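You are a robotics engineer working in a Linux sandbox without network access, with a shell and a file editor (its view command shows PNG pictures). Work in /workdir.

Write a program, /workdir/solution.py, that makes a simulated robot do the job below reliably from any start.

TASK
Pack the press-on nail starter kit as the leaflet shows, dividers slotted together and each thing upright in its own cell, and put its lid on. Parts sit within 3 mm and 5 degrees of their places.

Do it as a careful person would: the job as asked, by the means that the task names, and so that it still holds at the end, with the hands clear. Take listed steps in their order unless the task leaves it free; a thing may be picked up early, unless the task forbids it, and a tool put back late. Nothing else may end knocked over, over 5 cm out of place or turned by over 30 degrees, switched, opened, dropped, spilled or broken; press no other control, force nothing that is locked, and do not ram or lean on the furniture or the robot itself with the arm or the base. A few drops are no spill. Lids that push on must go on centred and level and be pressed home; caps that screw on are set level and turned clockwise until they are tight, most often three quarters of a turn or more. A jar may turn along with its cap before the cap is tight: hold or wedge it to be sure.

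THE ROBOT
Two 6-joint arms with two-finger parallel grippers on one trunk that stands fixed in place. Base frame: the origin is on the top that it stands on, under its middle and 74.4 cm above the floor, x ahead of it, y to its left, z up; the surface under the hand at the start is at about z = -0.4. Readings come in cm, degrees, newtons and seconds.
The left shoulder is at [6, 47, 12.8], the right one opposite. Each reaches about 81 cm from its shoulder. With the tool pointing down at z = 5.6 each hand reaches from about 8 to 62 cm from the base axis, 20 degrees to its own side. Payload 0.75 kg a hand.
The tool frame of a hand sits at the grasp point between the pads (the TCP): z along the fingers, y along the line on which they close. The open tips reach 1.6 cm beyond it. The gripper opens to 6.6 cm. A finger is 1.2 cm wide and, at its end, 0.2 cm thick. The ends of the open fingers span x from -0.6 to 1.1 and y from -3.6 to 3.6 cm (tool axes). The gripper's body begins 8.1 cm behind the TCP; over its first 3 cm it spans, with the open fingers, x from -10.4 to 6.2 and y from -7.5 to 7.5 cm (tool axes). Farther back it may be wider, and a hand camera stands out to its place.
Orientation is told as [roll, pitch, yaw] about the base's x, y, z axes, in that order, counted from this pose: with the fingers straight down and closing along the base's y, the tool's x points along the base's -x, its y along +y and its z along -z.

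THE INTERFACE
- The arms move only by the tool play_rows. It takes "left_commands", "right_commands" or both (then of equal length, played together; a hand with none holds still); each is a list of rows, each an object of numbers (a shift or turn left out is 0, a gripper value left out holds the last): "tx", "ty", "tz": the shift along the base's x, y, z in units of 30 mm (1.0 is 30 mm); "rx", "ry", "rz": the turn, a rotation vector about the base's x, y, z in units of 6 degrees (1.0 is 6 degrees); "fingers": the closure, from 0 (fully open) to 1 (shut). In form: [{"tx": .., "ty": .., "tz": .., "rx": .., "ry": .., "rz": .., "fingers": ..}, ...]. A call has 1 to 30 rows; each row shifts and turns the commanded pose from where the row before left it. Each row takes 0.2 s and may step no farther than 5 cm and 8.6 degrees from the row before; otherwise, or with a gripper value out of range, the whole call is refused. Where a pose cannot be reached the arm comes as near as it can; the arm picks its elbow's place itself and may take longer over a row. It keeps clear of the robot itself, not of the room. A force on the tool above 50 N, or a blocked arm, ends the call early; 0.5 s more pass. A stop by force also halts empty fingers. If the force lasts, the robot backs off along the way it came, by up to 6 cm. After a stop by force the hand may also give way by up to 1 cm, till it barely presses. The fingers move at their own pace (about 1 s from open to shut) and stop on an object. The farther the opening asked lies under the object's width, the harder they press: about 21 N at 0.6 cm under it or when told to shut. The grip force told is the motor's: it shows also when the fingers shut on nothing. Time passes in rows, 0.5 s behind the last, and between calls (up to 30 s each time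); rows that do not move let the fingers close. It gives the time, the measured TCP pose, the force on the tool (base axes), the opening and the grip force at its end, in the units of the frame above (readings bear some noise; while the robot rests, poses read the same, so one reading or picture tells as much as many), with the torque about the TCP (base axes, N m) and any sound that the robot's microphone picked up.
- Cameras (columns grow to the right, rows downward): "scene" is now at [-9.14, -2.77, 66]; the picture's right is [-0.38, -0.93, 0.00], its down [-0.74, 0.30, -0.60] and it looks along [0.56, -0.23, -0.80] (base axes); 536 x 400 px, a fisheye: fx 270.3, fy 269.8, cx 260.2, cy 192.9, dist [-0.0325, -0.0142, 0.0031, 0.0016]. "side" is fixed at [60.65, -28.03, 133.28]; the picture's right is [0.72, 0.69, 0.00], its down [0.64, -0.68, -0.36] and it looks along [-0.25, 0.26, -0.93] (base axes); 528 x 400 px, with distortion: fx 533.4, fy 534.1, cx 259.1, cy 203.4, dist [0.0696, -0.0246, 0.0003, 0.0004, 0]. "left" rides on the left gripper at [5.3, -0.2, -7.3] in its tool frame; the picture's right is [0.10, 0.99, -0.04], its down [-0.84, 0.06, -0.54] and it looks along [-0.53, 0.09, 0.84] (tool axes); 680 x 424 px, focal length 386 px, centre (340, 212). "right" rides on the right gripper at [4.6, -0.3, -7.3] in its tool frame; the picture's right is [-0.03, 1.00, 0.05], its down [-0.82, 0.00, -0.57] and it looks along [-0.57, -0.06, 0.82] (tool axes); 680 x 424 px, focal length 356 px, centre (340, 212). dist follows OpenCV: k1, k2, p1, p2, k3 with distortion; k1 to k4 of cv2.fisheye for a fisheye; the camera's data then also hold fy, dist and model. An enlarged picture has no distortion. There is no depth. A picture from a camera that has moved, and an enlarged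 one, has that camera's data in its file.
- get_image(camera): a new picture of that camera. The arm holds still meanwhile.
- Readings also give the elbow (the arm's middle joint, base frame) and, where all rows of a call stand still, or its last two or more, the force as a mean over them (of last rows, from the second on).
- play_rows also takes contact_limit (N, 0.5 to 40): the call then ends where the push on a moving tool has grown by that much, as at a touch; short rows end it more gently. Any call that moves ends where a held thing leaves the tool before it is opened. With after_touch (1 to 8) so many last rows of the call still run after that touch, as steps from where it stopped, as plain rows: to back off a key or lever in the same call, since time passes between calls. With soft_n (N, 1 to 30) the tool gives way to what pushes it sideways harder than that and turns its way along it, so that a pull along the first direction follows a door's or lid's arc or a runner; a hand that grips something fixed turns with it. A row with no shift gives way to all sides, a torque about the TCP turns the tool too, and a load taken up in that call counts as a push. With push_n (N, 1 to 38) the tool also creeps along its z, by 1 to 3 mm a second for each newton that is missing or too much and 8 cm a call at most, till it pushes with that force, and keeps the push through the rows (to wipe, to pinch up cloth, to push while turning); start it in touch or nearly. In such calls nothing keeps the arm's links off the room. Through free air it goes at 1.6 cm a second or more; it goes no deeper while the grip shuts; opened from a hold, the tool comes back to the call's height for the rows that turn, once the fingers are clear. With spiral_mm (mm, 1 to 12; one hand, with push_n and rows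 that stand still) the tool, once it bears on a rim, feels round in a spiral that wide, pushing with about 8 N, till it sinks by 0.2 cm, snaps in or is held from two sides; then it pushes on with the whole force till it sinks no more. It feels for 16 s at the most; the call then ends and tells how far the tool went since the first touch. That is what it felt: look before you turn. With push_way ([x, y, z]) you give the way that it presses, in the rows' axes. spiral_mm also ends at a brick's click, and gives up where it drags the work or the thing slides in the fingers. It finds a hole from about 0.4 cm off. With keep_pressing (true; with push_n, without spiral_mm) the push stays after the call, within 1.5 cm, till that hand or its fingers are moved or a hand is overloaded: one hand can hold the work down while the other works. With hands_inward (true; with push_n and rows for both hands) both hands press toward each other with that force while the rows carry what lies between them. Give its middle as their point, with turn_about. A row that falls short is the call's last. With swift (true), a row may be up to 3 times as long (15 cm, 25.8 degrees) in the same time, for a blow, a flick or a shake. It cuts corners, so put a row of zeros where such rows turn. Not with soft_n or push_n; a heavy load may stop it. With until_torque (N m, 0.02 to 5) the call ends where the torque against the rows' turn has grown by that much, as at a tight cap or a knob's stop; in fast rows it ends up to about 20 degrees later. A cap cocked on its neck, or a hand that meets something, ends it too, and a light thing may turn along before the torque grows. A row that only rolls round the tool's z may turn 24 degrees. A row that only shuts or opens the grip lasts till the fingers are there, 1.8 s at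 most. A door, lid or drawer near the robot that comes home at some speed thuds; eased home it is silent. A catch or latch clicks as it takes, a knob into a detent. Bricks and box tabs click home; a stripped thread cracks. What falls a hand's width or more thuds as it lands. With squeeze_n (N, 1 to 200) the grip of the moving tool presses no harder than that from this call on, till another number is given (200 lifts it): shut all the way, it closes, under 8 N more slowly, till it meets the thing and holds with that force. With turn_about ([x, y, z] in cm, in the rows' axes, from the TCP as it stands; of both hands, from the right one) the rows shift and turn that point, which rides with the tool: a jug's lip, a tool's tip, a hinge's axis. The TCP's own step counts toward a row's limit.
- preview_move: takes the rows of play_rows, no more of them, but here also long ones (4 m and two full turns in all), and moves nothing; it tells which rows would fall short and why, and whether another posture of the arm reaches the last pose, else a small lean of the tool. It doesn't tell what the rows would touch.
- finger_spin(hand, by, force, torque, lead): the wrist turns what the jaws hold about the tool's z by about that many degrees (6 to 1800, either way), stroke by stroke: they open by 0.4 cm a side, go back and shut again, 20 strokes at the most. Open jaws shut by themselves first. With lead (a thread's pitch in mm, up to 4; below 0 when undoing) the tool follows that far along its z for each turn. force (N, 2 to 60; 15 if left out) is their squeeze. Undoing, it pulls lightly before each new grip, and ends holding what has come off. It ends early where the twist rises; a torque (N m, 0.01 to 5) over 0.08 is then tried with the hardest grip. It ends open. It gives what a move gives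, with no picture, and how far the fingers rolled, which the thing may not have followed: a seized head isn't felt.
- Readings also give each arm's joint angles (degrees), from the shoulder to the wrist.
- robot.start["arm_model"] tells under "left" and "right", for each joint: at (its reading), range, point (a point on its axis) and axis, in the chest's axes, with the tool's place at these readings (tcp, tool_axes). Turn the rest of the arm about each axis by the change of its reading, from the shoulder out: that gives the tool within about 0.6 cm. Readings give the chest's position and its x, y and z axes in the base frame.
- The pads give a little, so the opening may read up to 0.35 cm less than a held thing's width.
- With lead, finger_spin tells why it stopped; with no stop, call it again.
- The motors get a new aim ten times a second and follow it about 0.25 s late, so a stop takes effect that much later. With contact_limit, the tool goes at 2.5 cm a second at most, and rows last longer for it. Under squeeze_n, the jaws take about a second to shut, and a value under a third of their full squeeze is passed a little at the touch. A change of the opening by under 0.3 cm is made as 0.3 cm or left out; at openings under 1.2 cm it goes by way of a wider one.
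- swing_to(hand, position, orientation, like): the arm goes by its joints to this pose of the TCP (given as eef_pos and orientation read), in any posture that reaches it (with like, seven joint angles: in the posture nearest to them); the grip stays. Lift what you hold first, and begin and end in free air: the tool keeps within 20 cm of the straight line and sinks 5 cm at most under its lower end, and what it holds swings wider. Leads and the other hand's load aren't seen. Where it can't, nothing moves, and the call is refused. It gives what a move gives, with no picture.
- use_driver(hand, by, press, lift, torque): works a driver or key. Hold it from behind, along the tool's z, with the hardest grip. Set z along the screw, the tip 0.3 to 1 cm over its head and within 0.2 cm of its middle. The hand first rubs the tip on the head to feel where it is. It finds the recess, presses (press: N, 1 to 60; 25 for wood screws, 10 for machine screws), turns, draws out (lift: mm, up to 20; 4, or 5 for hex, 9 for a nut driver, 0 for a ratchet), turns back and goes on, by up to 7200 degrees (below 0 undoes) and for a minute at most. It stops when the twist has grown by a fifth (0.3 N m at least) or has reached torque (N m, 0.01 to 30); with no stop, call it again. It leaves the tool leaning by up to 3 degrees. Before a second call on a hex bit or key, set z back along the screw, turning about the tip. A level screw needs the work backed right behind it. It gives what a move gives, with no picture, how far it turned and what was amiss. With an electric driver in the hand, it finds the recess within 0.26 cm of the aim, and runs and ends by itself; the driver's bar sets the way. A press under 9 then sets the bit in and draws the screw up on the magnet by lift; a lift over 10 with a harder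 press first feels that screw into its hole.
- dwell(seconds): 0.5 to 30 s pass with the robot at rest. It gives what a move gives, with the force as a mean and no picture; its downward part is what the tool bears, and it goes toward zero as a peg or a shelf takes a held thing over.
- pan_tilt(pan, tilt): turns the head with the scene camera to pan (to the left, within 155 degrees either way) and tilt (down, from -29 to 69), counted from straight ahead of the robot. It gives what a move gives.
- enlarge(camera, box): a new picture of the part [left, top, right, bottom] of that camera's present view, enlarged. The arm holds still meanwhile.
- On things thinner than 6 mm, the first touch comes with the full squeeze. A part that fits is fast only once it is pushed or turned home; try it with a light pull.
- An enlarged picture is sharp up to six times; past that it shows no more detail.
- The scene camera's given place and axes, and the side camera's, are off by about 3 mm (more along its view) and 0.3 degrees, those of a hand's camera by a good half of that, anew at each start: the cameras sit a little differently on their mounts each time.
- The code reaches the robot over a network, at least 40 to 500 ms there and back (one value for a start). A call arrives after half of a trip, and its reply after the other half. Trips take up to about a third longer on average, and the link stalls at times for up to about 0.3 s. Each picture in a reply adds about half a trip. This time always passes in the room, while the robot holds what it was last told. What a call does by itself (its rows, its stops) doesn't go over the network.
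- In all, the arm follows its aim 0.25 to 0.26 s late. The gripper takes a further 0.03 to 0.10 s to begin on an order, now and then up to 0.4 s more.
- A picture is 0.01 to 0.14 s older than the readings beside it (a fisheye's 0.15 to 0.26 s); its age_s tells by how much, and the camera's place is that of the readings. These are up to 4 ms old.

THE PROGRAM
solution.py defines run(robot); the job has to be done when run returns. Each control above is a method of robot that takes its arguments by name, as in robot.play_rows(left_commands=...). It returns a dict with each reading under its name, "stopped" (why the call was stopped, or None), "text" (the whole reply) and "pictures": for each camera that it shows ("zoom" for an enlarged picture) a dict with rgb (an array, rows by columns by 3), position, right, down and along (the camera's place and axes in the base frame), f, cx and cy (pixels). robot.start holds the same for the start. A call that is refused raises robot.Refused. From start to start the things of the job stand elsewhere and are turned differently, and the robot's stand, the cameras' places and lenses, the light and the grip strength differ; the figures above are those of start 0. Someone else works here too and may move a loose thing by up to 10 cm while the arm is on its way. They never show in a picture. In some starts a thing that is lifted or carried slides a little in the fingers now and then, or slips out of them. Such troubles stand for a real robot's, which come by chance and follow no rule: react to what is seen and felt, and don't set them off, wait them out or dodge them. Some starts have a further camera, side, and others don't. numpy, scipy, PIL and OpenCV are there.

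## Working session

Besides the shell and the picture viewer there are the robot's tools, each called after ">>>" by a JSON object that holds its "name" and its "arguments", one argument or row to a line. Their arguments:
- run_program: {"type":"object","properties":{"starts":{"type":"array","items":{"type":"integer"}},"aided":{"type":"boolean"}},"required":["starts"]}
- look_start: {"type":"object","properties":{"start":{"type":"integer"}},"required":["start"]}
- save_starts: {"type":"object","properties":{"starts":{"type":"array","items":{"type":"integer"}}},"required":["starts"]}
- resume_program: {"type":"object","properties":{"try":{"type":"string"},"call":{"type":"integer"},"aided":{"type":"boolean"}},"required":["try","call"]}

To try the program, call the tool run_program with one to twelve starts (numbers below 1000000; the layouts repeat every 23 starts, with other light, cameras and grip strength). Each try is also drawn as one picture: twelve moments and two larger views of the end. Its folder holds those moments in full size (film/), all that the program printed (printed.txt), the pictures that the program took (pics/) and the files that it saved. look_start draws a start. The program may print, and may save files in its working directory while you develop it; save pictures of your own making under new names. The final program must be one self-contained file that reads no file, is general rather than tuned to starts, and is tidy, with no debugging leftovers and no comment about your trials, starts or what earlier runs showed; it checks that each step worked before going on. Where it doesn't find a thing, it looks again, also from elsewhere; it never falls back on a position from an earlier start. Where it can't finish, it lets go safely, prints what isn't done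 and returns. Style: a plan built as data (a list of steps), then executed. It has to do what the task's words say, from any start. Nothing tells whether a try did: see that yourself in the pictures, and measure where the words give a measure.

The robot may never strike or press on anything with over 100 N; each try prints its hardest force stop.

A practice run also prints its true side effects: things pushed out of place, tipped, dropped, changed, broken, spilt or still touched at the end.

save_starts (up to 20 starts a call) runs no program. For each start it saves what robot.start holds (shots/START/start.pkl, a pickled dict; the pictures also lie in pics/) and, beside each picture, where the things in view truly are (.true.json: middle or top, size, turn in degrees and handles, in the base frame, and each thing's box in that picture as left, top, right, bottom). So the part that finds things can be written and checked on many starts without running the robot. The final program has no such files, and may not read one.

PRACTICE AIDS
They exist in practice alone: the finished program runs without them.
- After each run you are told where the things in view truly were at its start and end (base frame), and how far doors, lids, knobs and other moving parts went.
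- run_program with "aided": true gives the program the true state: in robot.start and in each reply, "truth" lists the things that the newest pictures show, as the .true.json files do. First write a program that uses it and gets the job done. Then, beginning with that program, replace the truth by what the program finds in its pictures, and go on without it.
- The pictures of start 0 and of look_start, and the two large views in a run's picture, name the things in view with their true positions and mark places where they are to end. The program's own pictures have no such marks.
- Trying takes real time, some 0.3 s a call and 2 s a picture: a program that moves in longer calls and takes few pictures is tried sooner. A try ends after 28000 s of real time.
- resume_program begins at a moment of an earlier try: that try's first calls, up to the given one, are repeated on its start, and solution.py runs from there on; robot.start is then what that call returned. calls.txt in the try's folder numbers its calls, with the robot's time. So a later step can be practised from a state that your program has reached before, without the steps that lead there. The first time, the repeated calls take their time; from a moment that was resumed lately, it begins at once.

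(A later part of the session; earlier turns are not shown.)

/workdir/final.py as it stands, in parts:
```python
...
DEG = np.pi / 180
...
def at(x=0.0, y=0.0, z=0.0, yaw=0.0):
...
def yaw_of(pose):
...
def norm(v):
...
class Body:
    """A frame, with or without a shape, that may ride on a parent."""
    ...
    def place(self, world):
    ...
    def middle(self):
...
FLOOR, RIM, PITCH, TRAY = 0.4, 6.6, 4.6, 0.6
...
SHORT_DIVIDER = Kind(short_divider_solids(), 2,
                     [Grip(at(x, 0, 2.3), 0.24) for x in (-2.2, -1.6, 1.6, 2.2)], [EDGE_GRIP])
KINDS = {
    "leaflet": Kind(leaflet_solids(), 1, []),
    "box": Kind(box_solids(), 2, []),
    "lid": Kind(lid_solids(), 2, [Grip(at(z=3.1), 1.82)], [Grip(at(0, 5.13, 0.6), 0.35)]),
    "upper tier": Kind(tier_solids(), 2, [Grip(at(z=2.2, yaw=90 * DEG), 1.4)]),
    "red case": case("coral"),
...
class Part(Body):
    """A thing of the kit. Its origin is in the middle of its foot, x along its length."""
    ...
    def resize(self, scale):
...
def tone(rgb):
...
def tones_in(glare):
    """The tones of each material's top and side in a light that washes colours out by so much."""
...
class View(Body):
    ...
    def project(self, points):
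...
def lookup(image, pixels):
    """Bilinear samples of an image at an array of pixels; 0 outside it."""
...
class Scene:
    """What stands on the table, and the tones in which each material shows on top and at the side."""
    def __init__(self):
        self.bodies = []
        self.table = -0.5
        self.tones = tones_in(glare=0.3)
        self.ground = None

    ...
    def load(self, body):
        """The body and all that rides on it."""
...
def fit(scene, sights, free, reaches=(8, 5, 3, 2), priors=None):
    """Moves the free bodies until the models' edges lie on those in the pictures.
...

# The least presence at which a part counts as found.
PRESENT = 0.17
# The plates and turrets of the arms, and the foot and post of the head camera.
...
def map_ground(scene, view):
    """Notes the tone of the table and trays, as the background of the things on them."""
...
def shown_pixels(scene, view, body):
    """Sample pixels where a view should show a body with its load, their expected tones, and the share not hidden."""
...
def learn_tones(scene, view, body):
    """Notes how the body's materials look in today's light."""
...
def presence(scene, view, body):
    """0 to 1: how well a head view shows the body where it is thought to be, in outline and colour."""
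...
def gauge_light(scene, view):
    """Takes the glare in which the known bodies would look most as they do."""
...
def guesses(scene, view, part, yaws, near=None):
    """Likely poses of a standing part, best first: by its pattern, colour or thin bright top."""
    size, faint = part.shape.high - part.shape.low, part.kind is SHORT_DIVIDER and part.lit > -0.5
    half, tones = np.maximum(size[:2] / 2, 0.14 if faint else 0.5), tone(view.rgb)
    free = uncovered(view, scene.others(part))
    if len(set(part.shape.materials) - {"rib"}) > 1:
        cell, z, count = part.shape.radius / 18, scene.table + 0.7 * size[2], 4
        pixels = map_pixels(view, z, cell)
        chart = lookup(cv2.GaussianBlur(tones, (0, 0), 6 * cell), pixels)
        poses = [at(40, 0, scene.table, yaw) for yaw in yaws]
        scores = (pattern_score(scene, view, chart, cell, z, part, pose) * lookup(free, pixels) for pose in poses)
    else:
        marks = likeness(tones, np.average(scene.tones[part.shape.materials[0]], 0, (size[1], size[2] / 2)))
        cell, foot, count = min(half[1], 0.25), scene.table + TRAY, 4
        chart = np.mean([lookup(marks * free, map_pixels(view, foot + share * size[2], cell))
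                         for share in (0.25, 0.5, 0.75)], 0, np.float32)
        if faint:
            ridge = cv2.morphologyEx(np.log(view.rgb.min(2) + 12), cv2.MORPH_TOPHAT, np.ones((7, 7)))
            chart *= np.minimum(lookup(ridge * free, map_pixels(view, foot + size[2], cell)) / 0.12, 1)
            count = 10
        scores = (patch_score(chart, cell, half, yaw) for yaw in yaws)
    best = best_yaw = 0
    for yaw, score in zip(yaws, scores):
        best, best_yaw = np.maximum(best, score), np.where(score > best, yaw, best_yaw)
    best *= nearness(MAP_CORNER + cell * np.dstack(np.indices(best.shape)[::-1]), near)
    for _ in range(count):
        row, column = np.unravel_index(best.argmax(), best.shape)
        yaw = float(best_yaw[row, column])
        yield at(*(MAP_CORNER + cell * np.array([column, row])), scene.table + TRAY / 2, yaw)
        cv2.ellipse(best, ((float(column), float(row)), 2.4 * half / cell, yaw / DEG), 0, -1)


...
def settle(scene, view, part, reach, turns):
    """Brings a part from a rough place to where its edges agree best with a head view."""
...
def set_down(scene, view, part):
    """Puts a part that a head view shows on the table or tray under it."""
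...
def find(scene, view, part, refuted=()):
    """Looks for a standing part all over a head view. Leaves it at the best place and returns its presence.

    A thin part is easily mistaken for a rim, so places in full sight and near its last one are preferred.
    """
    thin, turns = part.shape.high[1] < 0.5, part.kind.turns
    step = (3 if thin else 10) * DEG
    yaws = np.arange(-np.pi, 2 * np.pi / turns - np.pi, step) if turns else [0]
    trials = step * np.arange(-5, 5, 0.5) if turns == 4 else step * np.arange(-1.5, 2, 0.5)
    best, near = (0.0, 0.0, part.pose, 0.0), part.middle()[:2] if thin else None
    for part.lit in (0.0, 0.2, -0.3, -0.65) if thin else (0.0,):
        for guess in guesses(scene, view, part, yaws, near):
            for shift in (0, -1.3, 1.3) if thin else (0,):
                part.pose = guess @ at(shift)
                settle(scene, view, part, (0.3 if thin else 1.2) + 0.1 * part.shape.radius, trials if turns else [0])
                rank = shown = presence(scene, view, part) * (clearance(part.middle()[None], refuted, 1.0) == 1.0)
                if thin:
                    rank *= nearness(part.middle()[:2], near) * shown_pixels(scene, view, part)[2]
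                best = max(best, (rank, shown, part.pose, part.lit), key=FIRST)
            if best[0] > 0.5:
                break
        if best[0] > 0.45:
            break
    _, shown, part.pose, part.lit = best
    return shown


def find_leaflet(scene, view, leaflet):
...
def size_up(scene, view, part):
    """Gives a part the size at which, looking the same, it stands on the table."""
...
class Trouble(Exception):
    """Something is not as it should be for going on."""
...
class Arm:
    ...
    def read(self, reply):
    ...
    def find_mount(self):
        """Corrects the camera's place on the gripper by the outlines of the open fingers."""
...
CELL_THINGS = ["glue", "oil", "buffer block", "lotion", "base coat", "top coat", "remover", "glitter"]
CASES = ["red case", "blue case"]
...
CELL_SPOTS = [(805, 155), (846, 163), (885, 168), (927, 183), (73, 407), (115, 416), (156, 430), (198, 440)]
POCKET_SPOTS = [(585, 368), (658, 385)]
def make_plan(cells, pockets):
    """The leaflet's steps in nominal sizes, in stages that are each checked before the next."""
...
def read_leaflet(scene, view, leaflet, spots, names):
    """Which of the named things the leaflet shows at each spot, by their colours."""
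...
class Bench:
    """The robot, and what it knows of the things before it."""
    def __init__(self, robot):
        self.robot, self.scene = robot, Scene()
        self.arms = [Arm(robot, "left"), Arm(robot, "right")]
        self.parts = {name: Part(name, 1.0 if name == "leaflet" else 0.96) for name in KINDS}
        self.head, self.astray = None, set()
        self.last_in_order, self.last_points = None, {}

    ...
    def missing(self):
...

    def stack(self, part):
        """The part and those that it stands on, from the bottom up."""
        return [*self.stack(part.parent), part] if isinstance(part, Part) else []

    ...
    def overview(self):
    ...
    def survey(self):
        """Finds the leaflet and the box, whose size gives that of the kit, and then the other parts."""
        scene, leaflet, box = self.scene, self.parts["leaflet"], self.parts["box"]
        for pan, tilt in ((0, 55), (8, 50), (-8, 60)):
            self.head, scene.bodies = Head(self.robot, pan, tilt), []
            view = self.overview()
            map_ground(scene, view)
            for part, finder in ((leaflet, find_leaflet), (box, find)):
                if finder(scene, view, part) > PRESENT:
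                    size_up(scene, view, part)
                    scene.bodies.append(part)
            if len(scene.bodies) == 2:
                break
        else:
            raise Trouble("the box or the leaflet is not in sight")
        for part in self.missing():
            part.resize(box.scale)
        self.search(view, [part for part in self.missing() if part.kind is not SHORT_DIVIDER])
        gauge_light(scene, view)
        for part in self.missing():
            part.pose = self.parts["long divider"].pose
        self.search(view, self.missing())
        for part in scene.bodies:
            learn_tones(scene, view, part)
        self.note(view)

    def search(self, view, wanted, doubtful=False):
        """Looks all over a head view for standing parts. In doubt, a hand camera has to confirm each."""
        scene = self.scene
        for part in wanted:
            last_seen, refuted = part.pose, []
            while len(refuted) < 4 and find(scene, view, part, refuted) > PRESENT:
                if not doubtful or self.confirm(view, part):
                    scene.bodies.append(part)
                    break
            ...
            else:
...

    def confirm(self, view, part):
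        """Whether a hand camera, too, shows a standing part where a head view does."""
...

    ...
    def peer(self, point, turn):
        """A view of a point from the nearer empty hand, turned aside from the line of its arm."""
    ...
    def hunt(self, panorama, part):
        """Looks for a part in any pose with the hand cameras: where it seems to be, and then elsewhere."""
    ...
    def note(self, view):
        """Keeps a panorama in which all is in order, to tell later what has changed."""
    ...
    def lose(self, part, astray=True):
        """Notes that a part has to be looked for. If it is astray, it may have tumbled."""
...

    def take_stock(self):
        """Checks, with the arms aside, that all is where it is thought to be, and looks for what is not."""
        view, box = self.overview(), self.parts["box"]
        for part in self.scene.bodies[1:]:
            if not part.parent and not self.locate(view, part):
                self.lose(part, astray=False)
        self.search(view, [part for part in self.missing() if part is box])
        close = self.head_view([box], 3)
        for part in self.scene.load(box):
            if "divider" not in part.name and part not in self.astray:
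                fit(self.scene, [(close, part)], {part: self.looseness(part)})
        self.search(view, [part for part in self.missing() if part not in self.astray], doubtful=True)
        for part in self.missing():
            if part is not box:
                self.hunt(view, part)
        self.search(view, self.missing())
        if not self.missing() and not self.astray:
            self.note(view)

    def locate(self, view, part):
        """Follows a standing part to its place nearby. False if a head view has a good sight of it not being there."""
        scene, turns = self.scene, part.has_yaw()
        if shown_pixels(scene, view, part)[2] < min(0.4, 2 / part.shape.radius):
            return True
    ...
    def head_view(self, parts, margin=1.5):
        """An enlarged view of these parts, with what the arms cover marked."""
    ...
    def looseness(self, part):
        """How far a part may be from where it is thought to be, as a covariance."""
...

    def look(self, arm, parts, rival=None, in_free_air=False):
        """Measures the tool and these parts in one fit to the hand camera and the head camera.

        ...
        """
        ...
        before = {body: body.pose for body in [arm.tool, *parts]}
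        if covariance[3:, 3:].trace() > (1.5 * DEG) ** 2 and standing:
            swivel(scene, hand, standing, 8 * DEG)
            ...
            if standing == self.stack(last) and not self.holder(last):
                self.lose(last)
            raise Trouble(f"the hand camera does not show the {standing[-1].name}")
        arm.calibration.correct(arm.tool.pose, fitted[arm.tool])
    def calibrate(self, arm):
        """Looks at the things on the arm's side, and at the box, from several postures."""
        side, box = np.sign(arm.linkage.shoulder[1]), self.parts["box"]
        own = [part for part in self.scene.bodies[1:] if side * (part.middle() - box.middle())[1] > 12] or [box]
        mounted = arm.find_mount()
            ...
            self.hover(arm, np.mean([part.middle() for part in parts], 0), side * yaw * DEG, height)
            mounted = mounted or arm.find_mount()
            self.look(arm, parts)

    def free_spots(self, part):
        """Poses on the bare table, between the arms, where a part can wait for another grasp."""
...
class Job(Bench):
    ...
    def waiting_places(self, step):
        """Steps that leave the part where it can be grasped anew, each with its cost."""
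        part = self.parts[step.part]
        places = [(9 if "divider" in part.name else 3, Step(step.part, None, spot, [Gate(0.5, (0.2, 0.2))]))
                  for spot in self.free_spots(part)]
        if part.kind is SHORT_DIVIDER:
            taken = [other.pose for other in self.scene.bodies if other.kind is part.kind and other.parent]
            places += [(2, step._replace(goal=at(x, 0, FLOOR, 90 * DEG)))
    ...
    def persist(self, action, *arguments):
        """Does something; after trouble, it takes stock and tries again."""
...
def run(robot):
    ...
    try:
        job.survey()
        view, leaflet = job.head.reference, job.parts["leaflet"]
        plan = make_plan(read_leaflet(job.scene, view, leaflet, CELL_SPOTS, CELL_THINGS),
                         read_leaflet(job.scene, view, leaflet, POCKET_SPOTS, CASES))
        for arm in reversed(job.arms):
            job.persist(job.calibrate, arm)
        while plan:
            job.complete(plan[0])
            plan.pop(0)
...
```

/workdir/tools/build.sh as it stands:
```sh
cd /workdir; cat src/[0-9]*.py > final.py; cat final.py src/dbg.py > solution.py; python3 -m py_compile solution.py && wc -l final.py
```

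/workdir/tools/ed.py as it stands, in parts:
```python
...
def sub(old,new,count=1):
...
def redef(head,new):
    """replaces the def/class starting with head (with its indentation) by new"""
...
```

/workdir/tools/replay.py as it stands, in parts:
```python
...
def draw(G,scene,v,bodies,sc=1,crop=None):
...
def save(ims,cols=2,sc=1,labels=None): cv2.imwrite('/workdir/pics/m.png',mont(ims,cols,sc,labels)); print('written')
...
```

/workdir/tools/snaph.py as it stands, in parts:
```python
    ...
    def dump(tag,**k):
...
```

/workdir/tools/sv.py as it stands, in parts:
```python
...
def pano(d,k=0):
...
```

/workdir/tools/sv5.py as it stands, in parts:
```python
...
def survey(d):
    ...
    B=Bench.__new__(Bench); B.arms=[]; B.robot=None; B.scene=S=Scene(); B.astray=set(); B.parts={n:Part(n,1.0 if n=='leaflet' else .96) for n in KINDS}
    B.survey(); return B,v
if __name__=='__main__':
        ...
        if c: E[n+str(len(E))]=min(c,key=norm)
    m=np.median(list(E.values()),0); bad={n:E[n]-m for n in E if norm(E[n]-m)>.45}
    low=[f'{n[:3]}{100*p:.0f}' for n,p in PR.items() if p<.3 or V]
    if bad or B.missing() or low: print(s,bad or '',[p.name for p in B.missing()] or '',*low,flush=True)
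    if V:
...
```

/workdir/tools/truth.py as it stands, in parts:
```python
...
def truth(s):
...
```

```bash
cd /workdir && cat > tools/sv9.py <<'E'
"""box guesses drawn"""
from sv import *
ims=[]
for d in sys.argv[2:]:
    h,v,T=pano(d); g=float(sys.argv[1]); s=int(d.split('start')[1])
    S=Scene(); S.tones=tones_in(g); map_ground(S,v); l,b=Part('leaflet',1.0),Part('box',.96)
    a=find_leaflet(S,v,l); size_up(S,v,l); S.bodies.append(l)
    t=[t for t in truth(s%23) if 'kit box' in t['name']][0]
    print(s,t['centre'],t['yaw'],[(*(P[:2,3]-t['centre'][:2]).round(1),round(yaw_of(P)/DEG)) for P in guesses(S,v,b,np.arange(-180,0,10)*DEG)])
    c=find(S,v,b); print('  ',round(c,2),b.middle()[:2]-t['centre'][:2],yaw_of(b.pose)/DEG)
    x,y=v.project(t['centre']).astype(int); ims.append(draw(S,v,[b],1)[y-130:y+130,x-200:x+200])
save(ims,3,1)
E
python3 tools/sv9.py 0.3 runs/021_start93 runs/019_start37 runs/020_start23 runs/020_start28 runs/022_start100 runs/021_start92
```

```text
93 [31.8, -2.4, 3.0] -100.0 [(-14.6, -21.8, -90), (-0.3, -3.4, -100), (-6.1, -2.6, -150), (-9.8, -28.1, -180)]
   0.19 [-0.80 -0.86] -100.37511875865351
37 [31.1, -1.2, 2.3] -108.0 [(-8.6, -23.0, -90), (-3.4, -18.3, -180), (-2.9, -24.3, -90), (-14.4, -22.0, -100)]
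   0.11 [ -1.47 -17.24] 174.49311493559716
23 [34.3, 2.1, 2.7] -92.0 [(-3.5, -26.8, -100), (-9.0, -24.8, -110), (2.5, -22.8, -10), (2.0, -28.8, -110)]
   0.11 [ -7.60 -26.00] -95.78660298642038
28 [28.4, -2.6, 2.5] -96.0 [(-4.4, -24.6, -70), (1.4, -23.6, -80), (-10.1, -25.6, -80), (-3.6, -15.4, -140)]
   0.15 [ -2.16 -23.25] -83.63420945565798
100 [35.7, -9.5, 2.5] -107.0 [(-7.7, -26.2, -90), (0.5, -0.2, -110), (-2.7, -32.0, -170), (-2.7, -20.5, -180)]
   0.39 [ 0.15  0.18] -106.9857292803753
92 [34.3, 2.1, 2.7] -92.0 [(-3.5, -26.4, -100), (-0.0, 0.4, -90), (-9.0, -24.4, -110), (35.0, -45.1, -90)]
   0.42 [ 0.50  0.46] -91.69736946638609
written
```

View /workdir/pics/m.png

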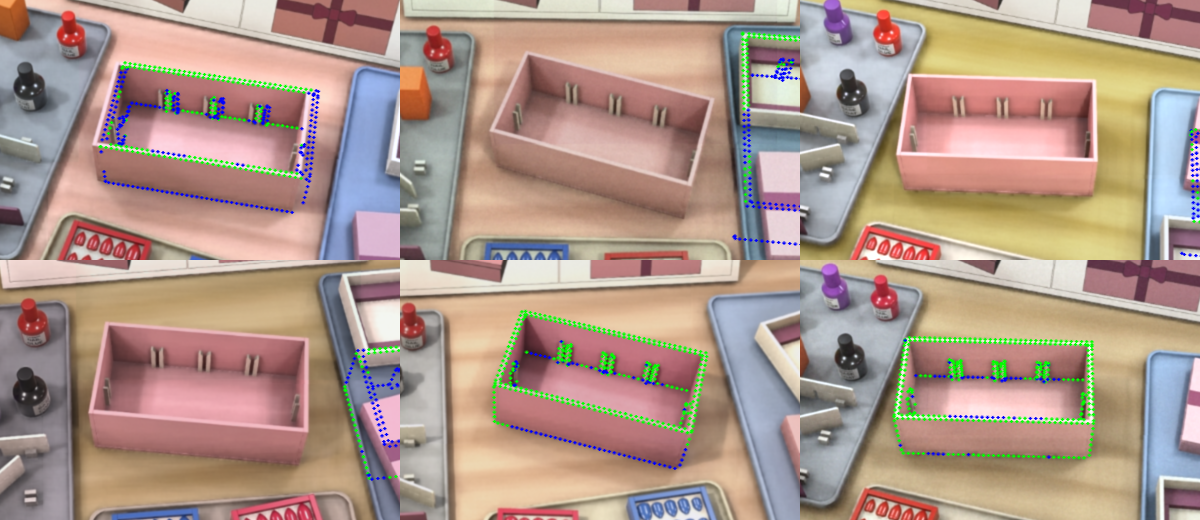

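```bash
cd /workdir && python3 tools/ev.py runs/022_start101 runs/022_start105 | cut -c1-330; grep -n -A6 "STEP short divider 3" runs/022_start105/trace.txt | head -12 | cut -c1-200;  grep -n -A6 "STEP short divider 3" runs/022_start101/trace.txt | head -12 | cut -c1-200; cat tools/ed.py tools/snap.py
```

```text
== runs/022_start101
  44 lon L0 <89 H oil p0 t127> <98 H oil p12 t0> <105 H oil p17 t0> <114 H oil p21 t0> <123 H oil p23 t0>
  190 sho3 <190 no arm can bring short divider 3 to its place> <208 H oil p16 t0> <217 H oil p22 t0> <224 H oil p24 t0> <233 H oil p24 t0> <242 H oil p25 t0> <242 no arm can bring short divider 3 to its place> <260 H oil p16 t0> <269 H oil p22 t0> <276 H oil p24 t0> <285 H oil p24 t0> <294 H oil p25 t0> <294 no arm can bring sho
== runs/022_start105
  151 sho3 L12c8 <154 hand camera does not show short divider 3> <173 H sho p27 t0> <180 H sho p31 t16> <187 H sho p36 t16> L10 <195 fingers did not get short divider 3> <217 H sho p27 t103> <224 H sho p34 t97> <231 H sho p40 t83> <231 no arm can bring short divider 3 to its place> <242 no arm can bring short divider 3 to its pl
44:151 STEP short divider 3
45-151 pick left 7.82 tilt 12 (28 6 yaw 78 bend 66) (40 5 yaw -3 bend 58)
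46-154 TROUBLE the hand camera does not show the short divider 3
47-154  look  sho 6/55 
48-173 HUNT sho 4 p27 [27.4, 4.5, 1.4] tilt 0
49-180 HUNT sho 7 p31 [27.2, 4.5, 1.9] tilt 16
50-187 HUNT sho 10 p36 [27.2, 4.6, 1.9] tilt 16
--
52:187 STEP short divider 3
53-187 pick left 1.09 tilt 10 (28 7 yaw 76 bend 54) (41 5 yaw -3 bend 55)
54-191   SLIDE 1>0/0 [0 -5 -1|0 0 0]
55-191  look  sho[0 -2 -1|6 -2 -1] 31/44  col[8, 56]
49:190 STEP short divider 3
50-190 TROUBLE no arm can bring the short divider 3 to its place
51-208 HUNT oil 4 p16 [34.9, 25.6, 2.6] tilt 0
52-217 HUNT oil 7 p22 [34.9, 25.6, 2.6] tilt 0
53-224 HUNT oil 10 p24 [34.9, 25.6, 2.6] tilt 0
54-233 HUNT oil 13 p24 [34.9, 25.6, 2.6] tilt 0
55-242 HUNT oil 16 p25 [34.9, 25.6, 2.6] tilt 0
--
57:242 STEP short divider 3
58-242 TROUBLE no arm can bring the short divider 3 to its place
59-260 HUNT oil 4 p16 [34.9, 25.6, 2.6] tilt 0
60-269 HUNT oil 7 p22 [34.9, 25.6, 2.6] tilt 0
import glob
def sub(old,new,count=1):
    hits=[f for f in sorted(glob.glob('/workdir/src/[0-9]*.py')) if old in open(f).read()]
    assert len(hits)==1,(hits,old[:80])
    s=open(hits[0]).read(); assert count==0 or s.count(old)==count,(s.count(old),old[:80])
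    open(hits[0],'w').write(s.replace(old,new))
def redef(head,new):
    """replaces the def/class starting with head (with its indentation) by new"""
    hits=[f for f in sorted(glob.glob('/workdir/src/[0-9]*.py')) if '\n'+head in open(f).read()]
    assert len(hits)==1,(hits,head)
    L=open(hits[0]).read().split('\n'); I=[k for k,l in enumerate(L) if l.startswith(head)]; assert len(I)==1,head; i=I[0]; ind=len(head)-len(head.lstrip()); j=i+1
    while j<len(L) and (not L[j].strip() or len(L[j])-len(L[j].lstrip())>ind): j+=1
    e=j
    while not L[j-1].strip(): j-=1
    if new.strip(): L[i:j]=new.strip('\n').split('\n')
    else: L[i:e]=[]
    open(hits[0],'w').write('\n'.join(L).rstrip('\n')+'\n')
"""snap.py runs/X ... : stores the job's state and views before each look / stock-taking in cache/X/. load(file, module) gives them back under new code."""
import sys,pickle,os,types,copy,glob,numpy as np; sys.path.insert(0,'/workdir/tools')
from replay import Fake,Stop,draw,save
def module(path='/workdir/solution.py'):
    m=types.ModuleType('sol'); sys.modules['sol']=m; exec(compile(open(path).read(),'sol','exec'),m.__dict__); return m
class P(pickle.Pickler):
    def persistent_id(s,o):
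        n=type(o).__name__
        if n in ('_Rec','Fake','Imprint'): return ('none',)
        if n=='Kind': return ('kind',[k for k,v in sys.modules['sol'].KINDS.items() if v is o][0])
        if n=='Shape': return ('none',)
        if isinstance(o,np.ndarray) and o.dtype==np.float32 and o.size>1e5: return ('arr',o.astype('f2').tobytes(),o.shape)
class U(pickle.Unpickler):
    def persistent_load(s,i):
        return None if i[0]=='none' else sys.modules['sol'].KINDS[i[1]] if i[0]=='kind' else np.frombuffer(i[1],'f2').reshape(i[2]).astype('f4')
_S={}
def load(f):
    d=U(open(f,'rb')).load(); m=sys.modules['sol']
    for p in d['job'].parts.values():
        k=(p.name,p.scale)
        if k not in _S: _S[k]={a:b for a,b in vars(m.Part(*k)).items() if a not in('pose','parent')}
        vars(p).update(_S[k])
    for k,v in m.Scene().tones.items(): d['job'].scene.tones.setdefault(k,v)
    vars(d['job']).setdefault('astray',set())
    if 'hand' in d: d['job'].head_view=lambda *a:d['head']; d['job'].hand_view=lambda *a:d['hand']
    m._G['steps']=d['steps']; m._G['rec']=types.SimpleNamespace(log=[('',{},{})]*(d['i']-1)+[('',{},{'truth':d['truth']})]*2); m._G['trace']=[]
    return d
def files(pat,kind='look'): return sorted(glob.glob(f'/workdir/cache/{pat}/*_{kind}*.pkl'))
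if __name__=='__main__':
  for d in sys.argv[1:]:
    out='/workdir/cache/'+os.path.basename(d); os.makedirs(out,exist_ok=True)
    m=module(d+'/solution.py'); rec=m._G['rec']=m._Rec(Fake(d,None)); look=m.Bench.look; over=m.Bench.overview
    def dump(tag,**k):
        i=len(rec.log)-1; P(open(f'{out}/{i:04d}_{tag}.pkl','wb')).dump(dict(i=i,steps=m._G['steps'],truth=[t for n,_,r in rec.log[-(7 if tag=='stock' else 2):] for t in r.get('truth',[])],**k))
    def nl(job,arm,parts,*a,**k):
        head,hand=job.head_view(parts),job.hand_view(arm); ref=job.head.reference; job.head.reference=None
        dump('look_'+('held' if arm.held else 'free')+str(len(parts))+'_'+parts[-1].name.replace(' ',''),job=job,arm=arm,parts=parts,a=a,k=k,head=head,hand=hand); job.head.reference=ref
        job.head_view=lambda *a:head; job.hand_view=lambda *a:hand
        try: return look(job,arm,parts,*a,**k)
        finally: del job.head_view,job.hand_view
    def no(job):
        v=over(job)
        if job.scene.bodies: dump('stock',job=job,view=v)
        return v
    m.Bench.look=nl; m.Bench.overview=no
    try: m._run(rec)
    except (Stop,Exception) as e: print(d,repr(e))
```

```bash
cd /workdir && head -7 runs/022_start100/trace.txt | cut -c1-220; python3 tools/lk.py 022_start100 15,18,21,24 0.8 hand
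```

```text
15  look [2 3 -4|-2 2 1] lid 82/83 p70 upp 77/73 p53  col[43, 61]
18  look [2 1 -1|0 0 0] lid 80/82 p68 upp 80/74 p50  col[48, 62]
21  look [1 -3 0|0 0 0] lid 72/82 p66 upp 82/77 p59  col[47, 63]
24 TROUBLE the hand camera does not show the box
24  look  box 10/67 p59 
35 STOCK missing [] moved []
39  look  lid 84/82 p70 upp 77/74 p54  col[47, 62]
15  look [2 3 -4|-2 2 1] lid 81/83 p70 upp 77/73 p53  col[43, 61] ; [ 29.01 -36.96   0.01] ; -0.5
18  look [2 1 -1|0 0 0] lid 80/82 p68 upp 80/74 p50  col[48, 62] ; [ 29.06 -37.01  -0.06] ; -0.5
21  look [1 -3 0|0 0 0] lid 72/82 p66 upp 82/77 p58  col[47, 63] ; [ 29.02 -36.97  -0.00] ; -0.5
24 TROUBLE the hand camera does not show the box ; 24  look  box 10/67 p59  ; [35.88 -9.32 -0.50] ; -0.5
written
```

View /workdir/pics/m.png

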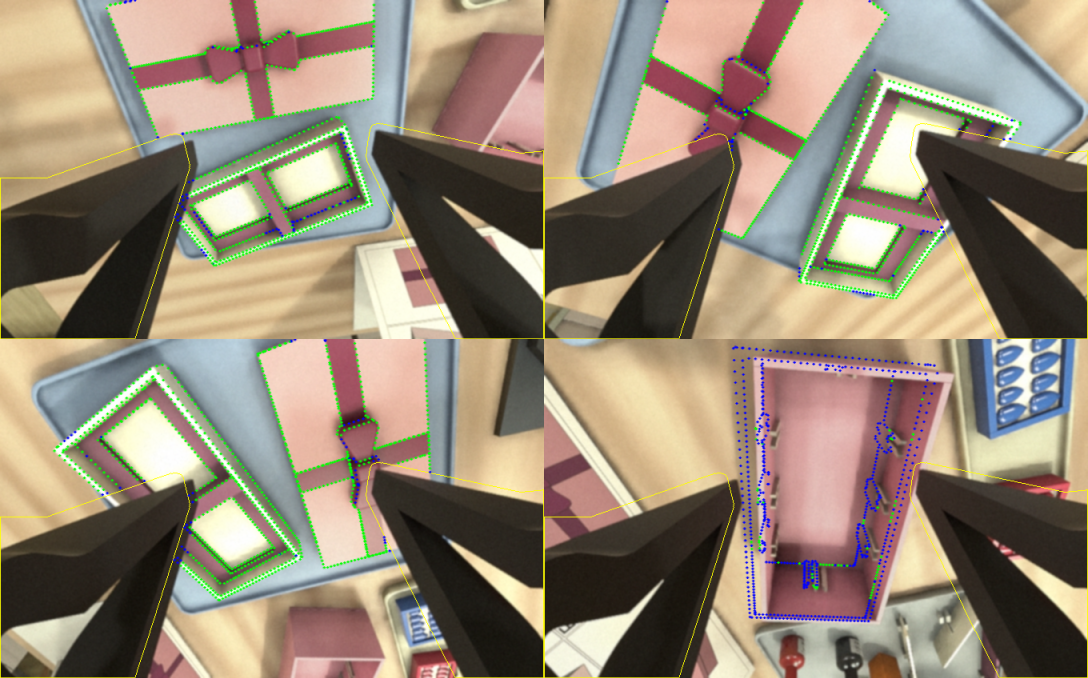

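```bash
cd /workdir/tools && cat > /tmp/e.py <<'E'
from ed import *
sub("tones_in(glare=0.3)","tones_in(glare=0)")
sub("cell, z, count = part.shape.radius / 18, scene.table + 0.7 * size[2], 4","cell, z = part.shape.radius / 18, scene.table + 0.7 * size[2]")
sub("cell, foot, count = min(half[1], 0.25), scene.table + TRAY, 4","cell, foot = min(half[1], 0.25), scene.table + TRAY")
sub("            count = 10\n","")
sub("    for _ in range(count):\n        row, column","    for _ in range(10):\n        row, column")
sub("""            for shift in (0, -1.3, 1.3) if thin else (0,):
                part.pose = guess @ at(shift)
                settle(scene, view, part, (0.3 if thin else 1.2) + 0.1 * part.shape.radius, trials if turns else [0])
""","""            for shift in (0, -1.6, 1.6) if turns == 2 else (0,):
                part.pose = guess @ at(shift * reach)
                settle(scene, view, part, reach, trials if turns else [0])
""")
sub("""    step = (3 if thin else 10) * DEG
""","""    step, reach = (3 if thin else 10) * DEG, (0.3 if thin else 1.2) + 0.1 * part.shape.radius
""")
sub("""# The least presence at which a part counts as found.
PRESENT = 0.17""","""# The least presence at which a part counts as found, and that at which one view is enough.
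PRESENT, SURE = 0.17, 0.27""")
sub("""        self.search(view, [part for part in self.missing() if part.kind is not SHORT_DIVIDER])
        gauge_light(scene, view)
        for part in self.missing():
            part.pose = self.parts["long divider"].pose
        self.search(view, self.missing())
        for part in scene.bodies:
            learn_tones(scene, view, part)
        self.note(view)
""","""        for _ in range(2):
            self.search(view, [part for part in self.missing() if part.kind is not SHORT_DIVIDER], SURE)
            gauge_light(scene, view)
        for part in scene.bodies:
            learn_tones(scene, view, part)
        for part in self.missing():
            part.pose = self.parts["long divider"].pose
        self.note(view)
""")
sub('''"""Finds the leaflet and the box, whose size gives that of the kit, and then the other parts."""''','''"""Finds the leaflet and the box, whose size gives that of the kit, and the parts that are plain to see."""''')
redef("    def search(self",'''
    def search(self, view, wanted, least):
        """Looks all over a head view for standing parts that show with some least presence."""
        for part in wanted:
            last_seen = part.pose
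            if find(self.scene, view, part) > least:
                self.scene.bodies.append(part)
            else:
                part.pose = last_seen
        for part in wanted:
            if part in self.scene.bodies:
                set_down(self.scene, view, part)
''')
redef("    def confirm(self",'''
    def seek(self, view, part):
        """Looks all over a head view for a standing part, until a hand camera shows it at the same place."""
        scene, last_seen, refuted = self.scene, part.pose, []
        while len(refuted) < 5 and find(scene, view, part, refuted) > 0.7 * PRESENT:
            set_down(scene, view, part)
            refuted.append(Body(part.pose, part.shape))
            hand = self.peer(part.middle(), 0)
            fit(scene, [(view, part), (hand, part)], {part: self.looseness(part)}, (12, 8, 5, 3))
            if presence(scene, hand, part) > PRESENT:
                scene.bodies.append(part)
                return
            part.pose = last_seen
        part.pose = last_seen
''')
redef("    def take_stock(self",'''
    def take_stock(self):
        """Checks, with the arms aside, that all is where it is thought to be, and looks for what is not."""
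        view, box = self.overview(), self.parts["box"]
        for part in self.scene.bodies[1:]:
            if not part.parent and not self.locate(view, part):
                self.lose(part, astray=False)
        self.search(view, [part for part in self.missing() if part is box], PRESENT)
        if box in self.missing() or self.uncalibrated:
            return
        close = self.head_view([box], 3)
        for part in self.scene.load(box):
            if "divider" not in part.name and part not in self.astray:
                fit(self.scene, [(close, part)], {part: self.looseness(part)})
        for part in self.missing():
            if part not in self.astray:
                self.seek(view, part)
        for part in self.missing():
            self.hunt(view, part)
        self.search(view, self.missing(), PRESENT)
        if not self.missing() and not self.astray:
            self.note(view)
''')
sub("self.head, self.astray = None, set()","self.head, self.astray, self.uncalibrated = None, set(), set(self.arms)")
sub("def look(self, arm, parts, rival=None, in_free_air=False):","def look(self, arm, parts, rival=None, in_free_air=False):")
sub("if covariance[3:, 3:].trace() > (1.5 * DEG) ** 2 and standing:","if arm in self.uncalibrated:")
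sub("""                self.lose(last)
            raise Trouble(f"the hand camera""","""                self.lose(last, astray=packed)
            raise Trouble(f"the hand camera""")
sub("""            mounted = mounted or arm.find_mount()
            self.look(arm, parts)
""","""            mounted = mounted or arm.find_mount()
            self.look(arm, parts)
        self.uncalibrated.remove(arm)
""")
sub("""        side, box = np.sign(arm.linkage.shoulder[1]), self.parts["box"]
""","""        side, box = np.sign(arm.linkage.shoulder[1]), self.known("box")
""")
sub("""        part = self.parts[step.part]
        for name in (step.part, step.base):
            if self.parts[name] in self.missing():
                raise Trouble(f"the {name} is not in sight")
""","""        part, _ = self.known(step.part), self.known(step.base)
""")
sub("""    def stack(self, part):""","""    def known(self, name):
        if self.parts[name] in self.missing():
            raise Trouble(f"the {name} is not in sight")
        return self.parts[name]

    def stack(self, part):""")
sub("""        job.survey()
        view, leaflet = job.head.reference, job.parts["leaflet"]
        plan = make_plan(read_leaflet(job.scene, view, leaflet, CELL_SPOTS, CELL_THINGS),
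                         read_leaflet(job.scene, view, leaflet, POCKET_SPOTS, CASES))
        for arm in reversed(job.arms):
            job.persist(job.calibrate, arm)
""","""        job.survey()
        view, leaflet = job.head.reference, job.parts["leaflet"]
        plan = make_plan(read_leaflet(job.scene, view, leaflet, CELL_SPOTS, CELL_THINGS),
                         read_leaflet(job.scene, view, leaflet, POCKET_SPOTS, CASES))
        for arm in reversed(job.arms):
            job.persist(job.calibrate, arm)
        job.persist(job.take_stock)
""")
E
PYTHONPATH=. python3 /tmp/e.py && cd .. && sh tools/build.sh && python3 - <<'E'
import re
s=open('/workdir/tools/sv5.py').read()
s=s.replace("B.survey(); return B,v","B.survey(); B.unsure=[p.name[:3] for p in B.missing() if 'short' not in p.name]; B.search(v,B.missing(),.12); return B,v")
s=s.replace("if bad or B.missing() or low: print(s,","if bad or B.missing() or low or B.unsure: print(s,B.unsure or '',").replace("if norm(E[n]-m)>.45}","if norm(E[n]-m)>(1.1 if n[:3] in('lid','upp') else .5)}")
open('/workdir/tools/sv5.py','w').write(s)
E
(timeout 570 python3 tools/sv5.py runs/022_start10* runs/021_start9[2-7] > /tmp/a.txt 2>&1 & timeout 570 python3 tools/sv5.py runs/019_start3* runs/020_* runs/017_start14 > /tmp/b.txt 2>&1; wait); cat /tmp/a.txt /tmp/b.txt
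```

```text
2099 final.py
100  {'short divider5': array([ 0.15, -1.65,  0.10]), 'red case15': array([ 0.39,  0.10, -0.60])} 
101  {'short divider4': array([ -2.42, -10.93,   0.02])}  box24
106 ['glu']   glu20
23    box29
24  {'short divider2': array([ 3.54, -3.93, -0.01])}  sho20
26  {'long divider1': array([ 1.03,  1.15,  0.03])} 
27 ['glu']   glu21
```

```bash
cd /workdir && python3 tools/sv5.py -v runs/020_start24 runs/020_start26 runs/022_start106 && python3 -c "
import cv2
im=cv2.imread('pics/m.png'); h=im.shape[0]//3
import numpy as np
cv2.imwrite('pics/m.png',cv2.resize(np.hstack([im[k*h+100:(k+1)*h-20,200:1050] for k in range(3)]),None,fx=.75,fy=.75,interpolation=cv2.INTER_AREA))"
```

```text
24  {'short divider2': array([ 3.54, -3.93, -0.01])}  box47 lid67 upp66 red33 blu49 lon35 buf51 glu48 oil47 lot51 bas56 top60 rem54 gli59 sho58 sho48 sho20
26  {'long divider1': array([ 1.03,  1.15,  0.03])}  box55 lid71 upp69 red53 blu47 lon57 buf67 glu37 oil57 lot49 bas37 top50 rem44 gli47 sho67 sho62 sho53
106 ['glu']   box49 lid59 upp72 red50 blu55 lon62 buf72 glu20 oil38 lot42 bas52 top47 rem47 gli65 sho58 sho54 sho69
written
```

View /workdir/pics/m.png

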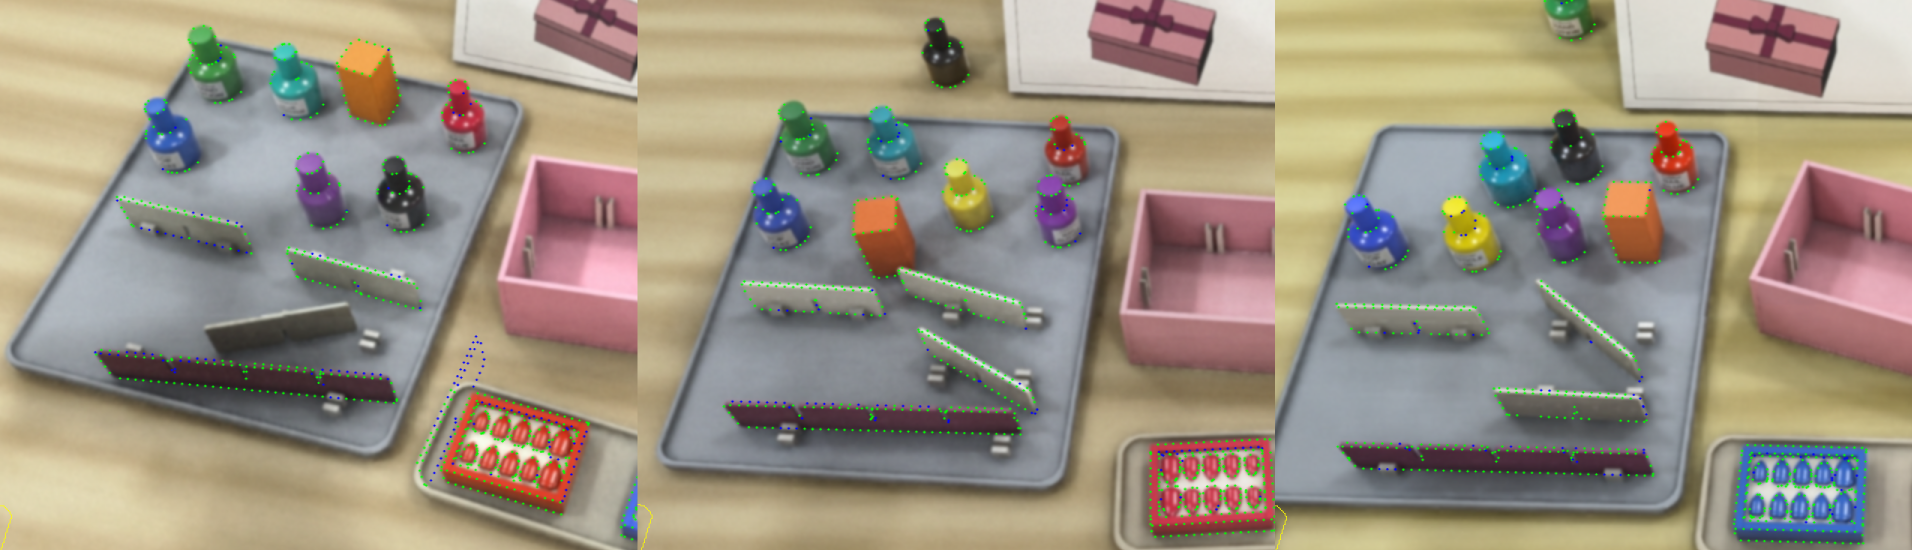

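```bash
cd /workdir && cat > tools/sv10.py <<'E'
"""the order in which seek would come to the short dividers"""
from sv5 import *
for d in sys.argv[1:]:
    B,v=survey(d); S=B.scene; s=int(d.split('start')[1]); T=[t for t in truth(s%23) if t['name']=='short divider']
    sh=[p for p in B.parts.values() if p.kind is SHORT_DIVIDER]; S.bodies=[b for b in S.bodies if b not in sh]
    print(s,[(*t['centre'][:2],t['yaw'],t.get('tilt')) for t in T],S.tones['card'])
    for p in sh:
        ref=[]
        for k in range(5):
            p.pose=B.parts['long divider'].pose; t0=time.time(); r=find(S,v,p,ref); set_down(S,v,p); e=min(norm((p.middle()-t['centre'])[:2]) for t in T)
            print('  ',p.name[-1],'%.2f'%r,p.middle(),'yaw %.0f lit %.2f err %.1f t %.1f'%(yaw_of(p.pose)/DEG,p.lit,e,time.time()-t0))
            if e<2: S.bodies.append(p); break
            ref.append(Body(p.pose,p.shape))
E
(python3 tools/sv10.py runs/020_start24 runs/022_start100 > /tmp/a.txt & python3 tools/sv10.py runs/022_start101 runs/021_start93 > /tmp/b.txt; wait); cat /tmp/a.txt /tmp/b.txt
```

```text
24 [(27.9, 20.9, -79.0, 0), (35.6, 28.4, -105.0, 0), (31.5, 17.0, 73.0, 0)] [[ 4.91  0.02  0.06]
 [ 4.58  0.02  0.06]]
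   1 0.58 [ 31.88  17.08   1.63] yaw -107 lit -0.30 err 0.4 t 8.8
   2 0.48 [ 36.03  28.67   1.63] yaw -105 lit -0.30 err 0.5 t 10.4
   3 0.20 [ 23.03  10.21   1.05] yaw -18 lit -0.30 err 10.9 t 13.8
   3 0.14 [ 30.21  35.61   1.63] yaw -14 lit 0.00 err 9.0 t 13.7
   3 0.15 [ 16.05   6.92   1.05] yaw -108 lit -0.30 err 18.3 t 13.6
   3 0.24 [ 21.71   2.75   1.63] yaw -108 lit -0.30 err 17.3 t 16.3
   3 0.28 [16.77 -9.47  1.05] yaw -18 lit 0.20 err 30.3 t 13.3
100 [(25.8, 10.0, 67.0, 0), (30.2, 23.2, -87.0, 0), (30.9, 11.5, 93.0, 0)] [[ 4.91  0.02  0.06]
 [ 4.58  0.02  0.06]]
   1 0.47 [ 30.44  23.11   1.60] yaw -86 lit 0.00 err 0.3 t 3.2
   2 0.39 [ 26.04   9.99   1.60] yaw -113 lit 0.00 err 0.2 t 12.1
   3 0.37 [ 31.24   9.84   1.60] yaw -87 lit 0.00 err 1.7 t 11.8
101 [(24.7, 20.3, 77.0, 0), (31.5, 30.4, -103.0, 0), (29.0, 19.3, 77.0, 0)] [[ 4.99 -0.00  0.00]
 [ 4.96  0.02  0.06]]
   1 0.50 [ 14.74  10.41   1.55] yaw -12 lit 0.00 err 14.0 t 3.5
   1 0.43 [ 24.39  19.71   1.55] yaw -103 lit -0.30 err 0.7 t 12.9
   2 0.50 [ 14.74  10.41   1.55] yaw -12 lit 0.00 err 14.0 t 3.5
   2 0.42 [ 28.68  18.76   1.55] yaw -104 lit -0.30 err 0.6 t 12.9
   3 0.50 [ 14.74  10.41   1.55] yaw -12 lit 0.00 err 14.0 t 3.2
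   3 0.32 [ 31.06  29.53   1.55] yaw -103 lit -0.30 err 1.0 t 12.2
93 [(27.9, 20.9, -79.0, 0), (35.6, 28.4, -105.0, 0), (31.5, 17.0, 73.0, 0)] [[ 4.99 -0.00  0.00]
 [ 4.73  0.02  0.06]]
   1 0.64 [ 31.30  16.81   1.62] yaw -107 lit -0.30 err 0.3 t 7.5
   2 0.49 [ 35.57  28.27   1.62] yaw -105 lit -0.30 err 0.1 t 9.9
   3 0.15 [ 16.84   7.84   1.04] yaw -109 lit 0.20 err 17.1 t 12.4
   3 0.17 [16.07 -9.35  1.04] yaw -19 lit 0.20 err 30.5 t 12.3
   3 0.09 [ 19.21  10.51   1.04] yaw -17 lit 0.00 err 13.5 t 12.2
   3 0.07 [ 21.37  11.30   1.04] yaw -3 lit -0.30 err 11.6 t 12.0
   3 0.20 [ 70.29 -43.15   1.62] yaw -105 lit -0.30 err 71.6 t 11.7
```

```bash
cd /workdir && cat > tools/sv11.py <<'E'
"""caches the survey without short dividers"""
from sv5 import *
import dev
def cached(d):
    f='/workdir/cache/sv_'+os.path.basename(d)+'.pkl'
    if not os.path.exists(f):
        h,v,T=pano(d); dev.Head=lambda *a:h; h.panorama=lambda:v
        B=Bench.__new__(Bench); B.arms=[]; B.robot=None; B.scene=S=Scene(); B.astray=set(); B.parts={n:Part(n,1.0 if n=='leaflet' else .96) for n in KINDS}
        B.survey(); pickle.dump(([(b.name,b.scale,b.pose,b.lit) for b in S.bodies],S.tones,S.ground,v),open(f,'wb'))
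    L,t,g,v=pickle.load(open(f,'rb')); S=Scene(); S.tones,S.ground=t,g
    for n,sc,P,lit in L: p=Part(n,sc); p.pose=P; p.lit=lit; S.bodies.append(p)
    return S,v
if __name__=='__main__':
    for d in sys.argv[1:]: cached(d)
E
cat > /tmp/t.py <<'E'
import sys; sys.path.insert(0,'/workdir/tools')
from sv11 import *
d=sys.argv[1]; S,v=cached(d); p=Part('short divider 1',S.bodies[1].scale); near=[b for b in S.bodies if b.name=='long divider'][0].middle()[:2]
for p.lit in (0,-.3,-.65,-1):
    o=[]
    for k,g in enumerate(guesses(S,v,p,np.arange(-180,0,3)*DEG,near)):
        if norm(g[:2,3]-[27.9,20.9])<4:
            p.pose=g; settle(S,v,p,.75,3*DEG*np.arange(-1.5,2,.5)); o.append((k,g[:2,3],round(yaw_of(g)/DEG),round(presence(S,v,p),2)))
    p.pose=at(27.9,20.9,.1,-79*DEG); settle(S,v,p,.75,3*DEG*np.arange(-1.5,2,.5)); px,tn,sh=shown_pixels(S,v,p)
    print(p.lit,o,'true %.2f'%presence(S,v,p),np.median(tone(lookup(v.rgb,px))-tn,0),round(sh,2))
E
(python3 /tmp/t.py runs/020_start24 >/tmp/a.txt & python3 /tmp/t.py runs/021_start93 > /tmp/b.txt; wait); cat /tmp/a.txt /tmp/b.txt; diff <(sed -n '/^def guesses/,/^def fit_level/p' runs/021_start93/solution.py) <(sed -n '/^def guesses/,/^def fit_level/p' final.py)
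```

```text
0 [] true 0.14 [-0.69  0.01  0.02] 1.0
-0.3 [] true 0.36 [-0.40  0.00  0.02] 1.0
-0.65 [] true 0.65 [-0.10  0.00  0.02] 1.0
-1 [] true 0.51 [ 0.25  0.00  0.02] 1.0
0 [] true 0.10 [-0.86  0.01  0.01] 1.0
-0.3 [] true 0.21 [-0.56  0.01  0.01] 1.0
-0.65 [] true 0.49 [-0.22  0.01  0.01] 1.0
-1 [] true 0.51 [ 0.10  0.01  0.01] 1.0
7c7
<         cell, z, count = part.shape.radius / 18, scene.table + 0.7 * size[2], 4
---
>         cell, z = part.shape.radius / 18, scene.table + 0.7 * size[2]
14c14
<         cell, foot, count = min(half[1], 0.25), scene.table + TRAY, 4
---
>         cell, foot = min(half[1], 0.25), scene.table + TRAY
20d19
<             count = 10
26c25
<     for _ in range(count):
---
>     for _ in range(10):
```

```bash
cd /workdir && sed -n '/^def find(/,/^def find_leaflet/p' runs/021_start93/solution.py; grep -n "lit\b" runs/021_start93/solution.py; python3 tools/ev.py runs/021_start93; grep -n "STOCK" runs/021_start93/trace.txt | head -2 | cut -c1-200
```

```text
def find(scene, view, part):
    """Looks for a standing part all over a head view. Leaves it at the best place and returns its presence.

    A thin part is easily mistaken for a rim, so places near its last one are preferred.
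    """
    thin, turns = part.shape.high[1] < 0.5, part.kind.turns
    step = (3 if thin else 10) * DEG
    yaws = np.arange(-np.pi, 2 * np.pi / turns - np.pi, step) if turns else [0]
    trials = step * np.arange(-5, 5, 0.5) if turns == 4 else step * np.arange(-1.5, 2, 0.5)
    best, near = (0.0, 0.0, part.pose, 0.0), part.middle()[:2] if thin else None
    for part.lit in (0.0, -0.3, -0.65) if thin else (0.0,):
        for guess in guesses(scene, view, part, yaws, near):
            for shift in (0, -1.3, 1.3) if thin else (0,):
                part.pose = guess @ at(shift)
                settle(scene, view, part, (0.3 if thin else 1.2) + 0.1 * part.shape.radius, trials if turns else [0])
                shown = presence(scene, view, part)
                best = max(best, (shown * nearness(part.middle()[:2], near), shown, part.pose, part.lit), key=FIRST)
            if best[0] > 0.5:
                break
        if best[0] > 0.45:
            break
    _, shown, part.pose, part.lit = best
    return shown


def find_leaflet(scene, view, leaflet):
115:    lit = 0.0
427:                side[:, 0] += body.lit
777:    size, faint = part.shape.high - part.shape.low, part.kind is SHORT_DIVIDER and part.lit > -0.5
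850:    for part.lit in (0.0, -0.3, -0.65) if thin else (0.0,):
856:                best = max(best, (shown * nearness(part.middle()[:2], near), shown, part.pose, part.lit), key=FIRST)
861:    _, shown, part.pose, part.lit = best
1635:        best, part.lit = (1.3 * PRESENT, guessed[-1]), 0.0
1853:        part.lit = 0.0
2068:            for l in r.get('text','').split('\n'):
== runs/021_start93
  254 buf L24 R0
21:86 STOCK missing [] moved [] lon[0 0 0|0 0 0]p0
55:191 STOCK missing [] moved [] sho[0 0 0|0 0 0]p0 sho[0 0 0|1 0 0]p0 sho[0 0 0|0 0 0]p0
```

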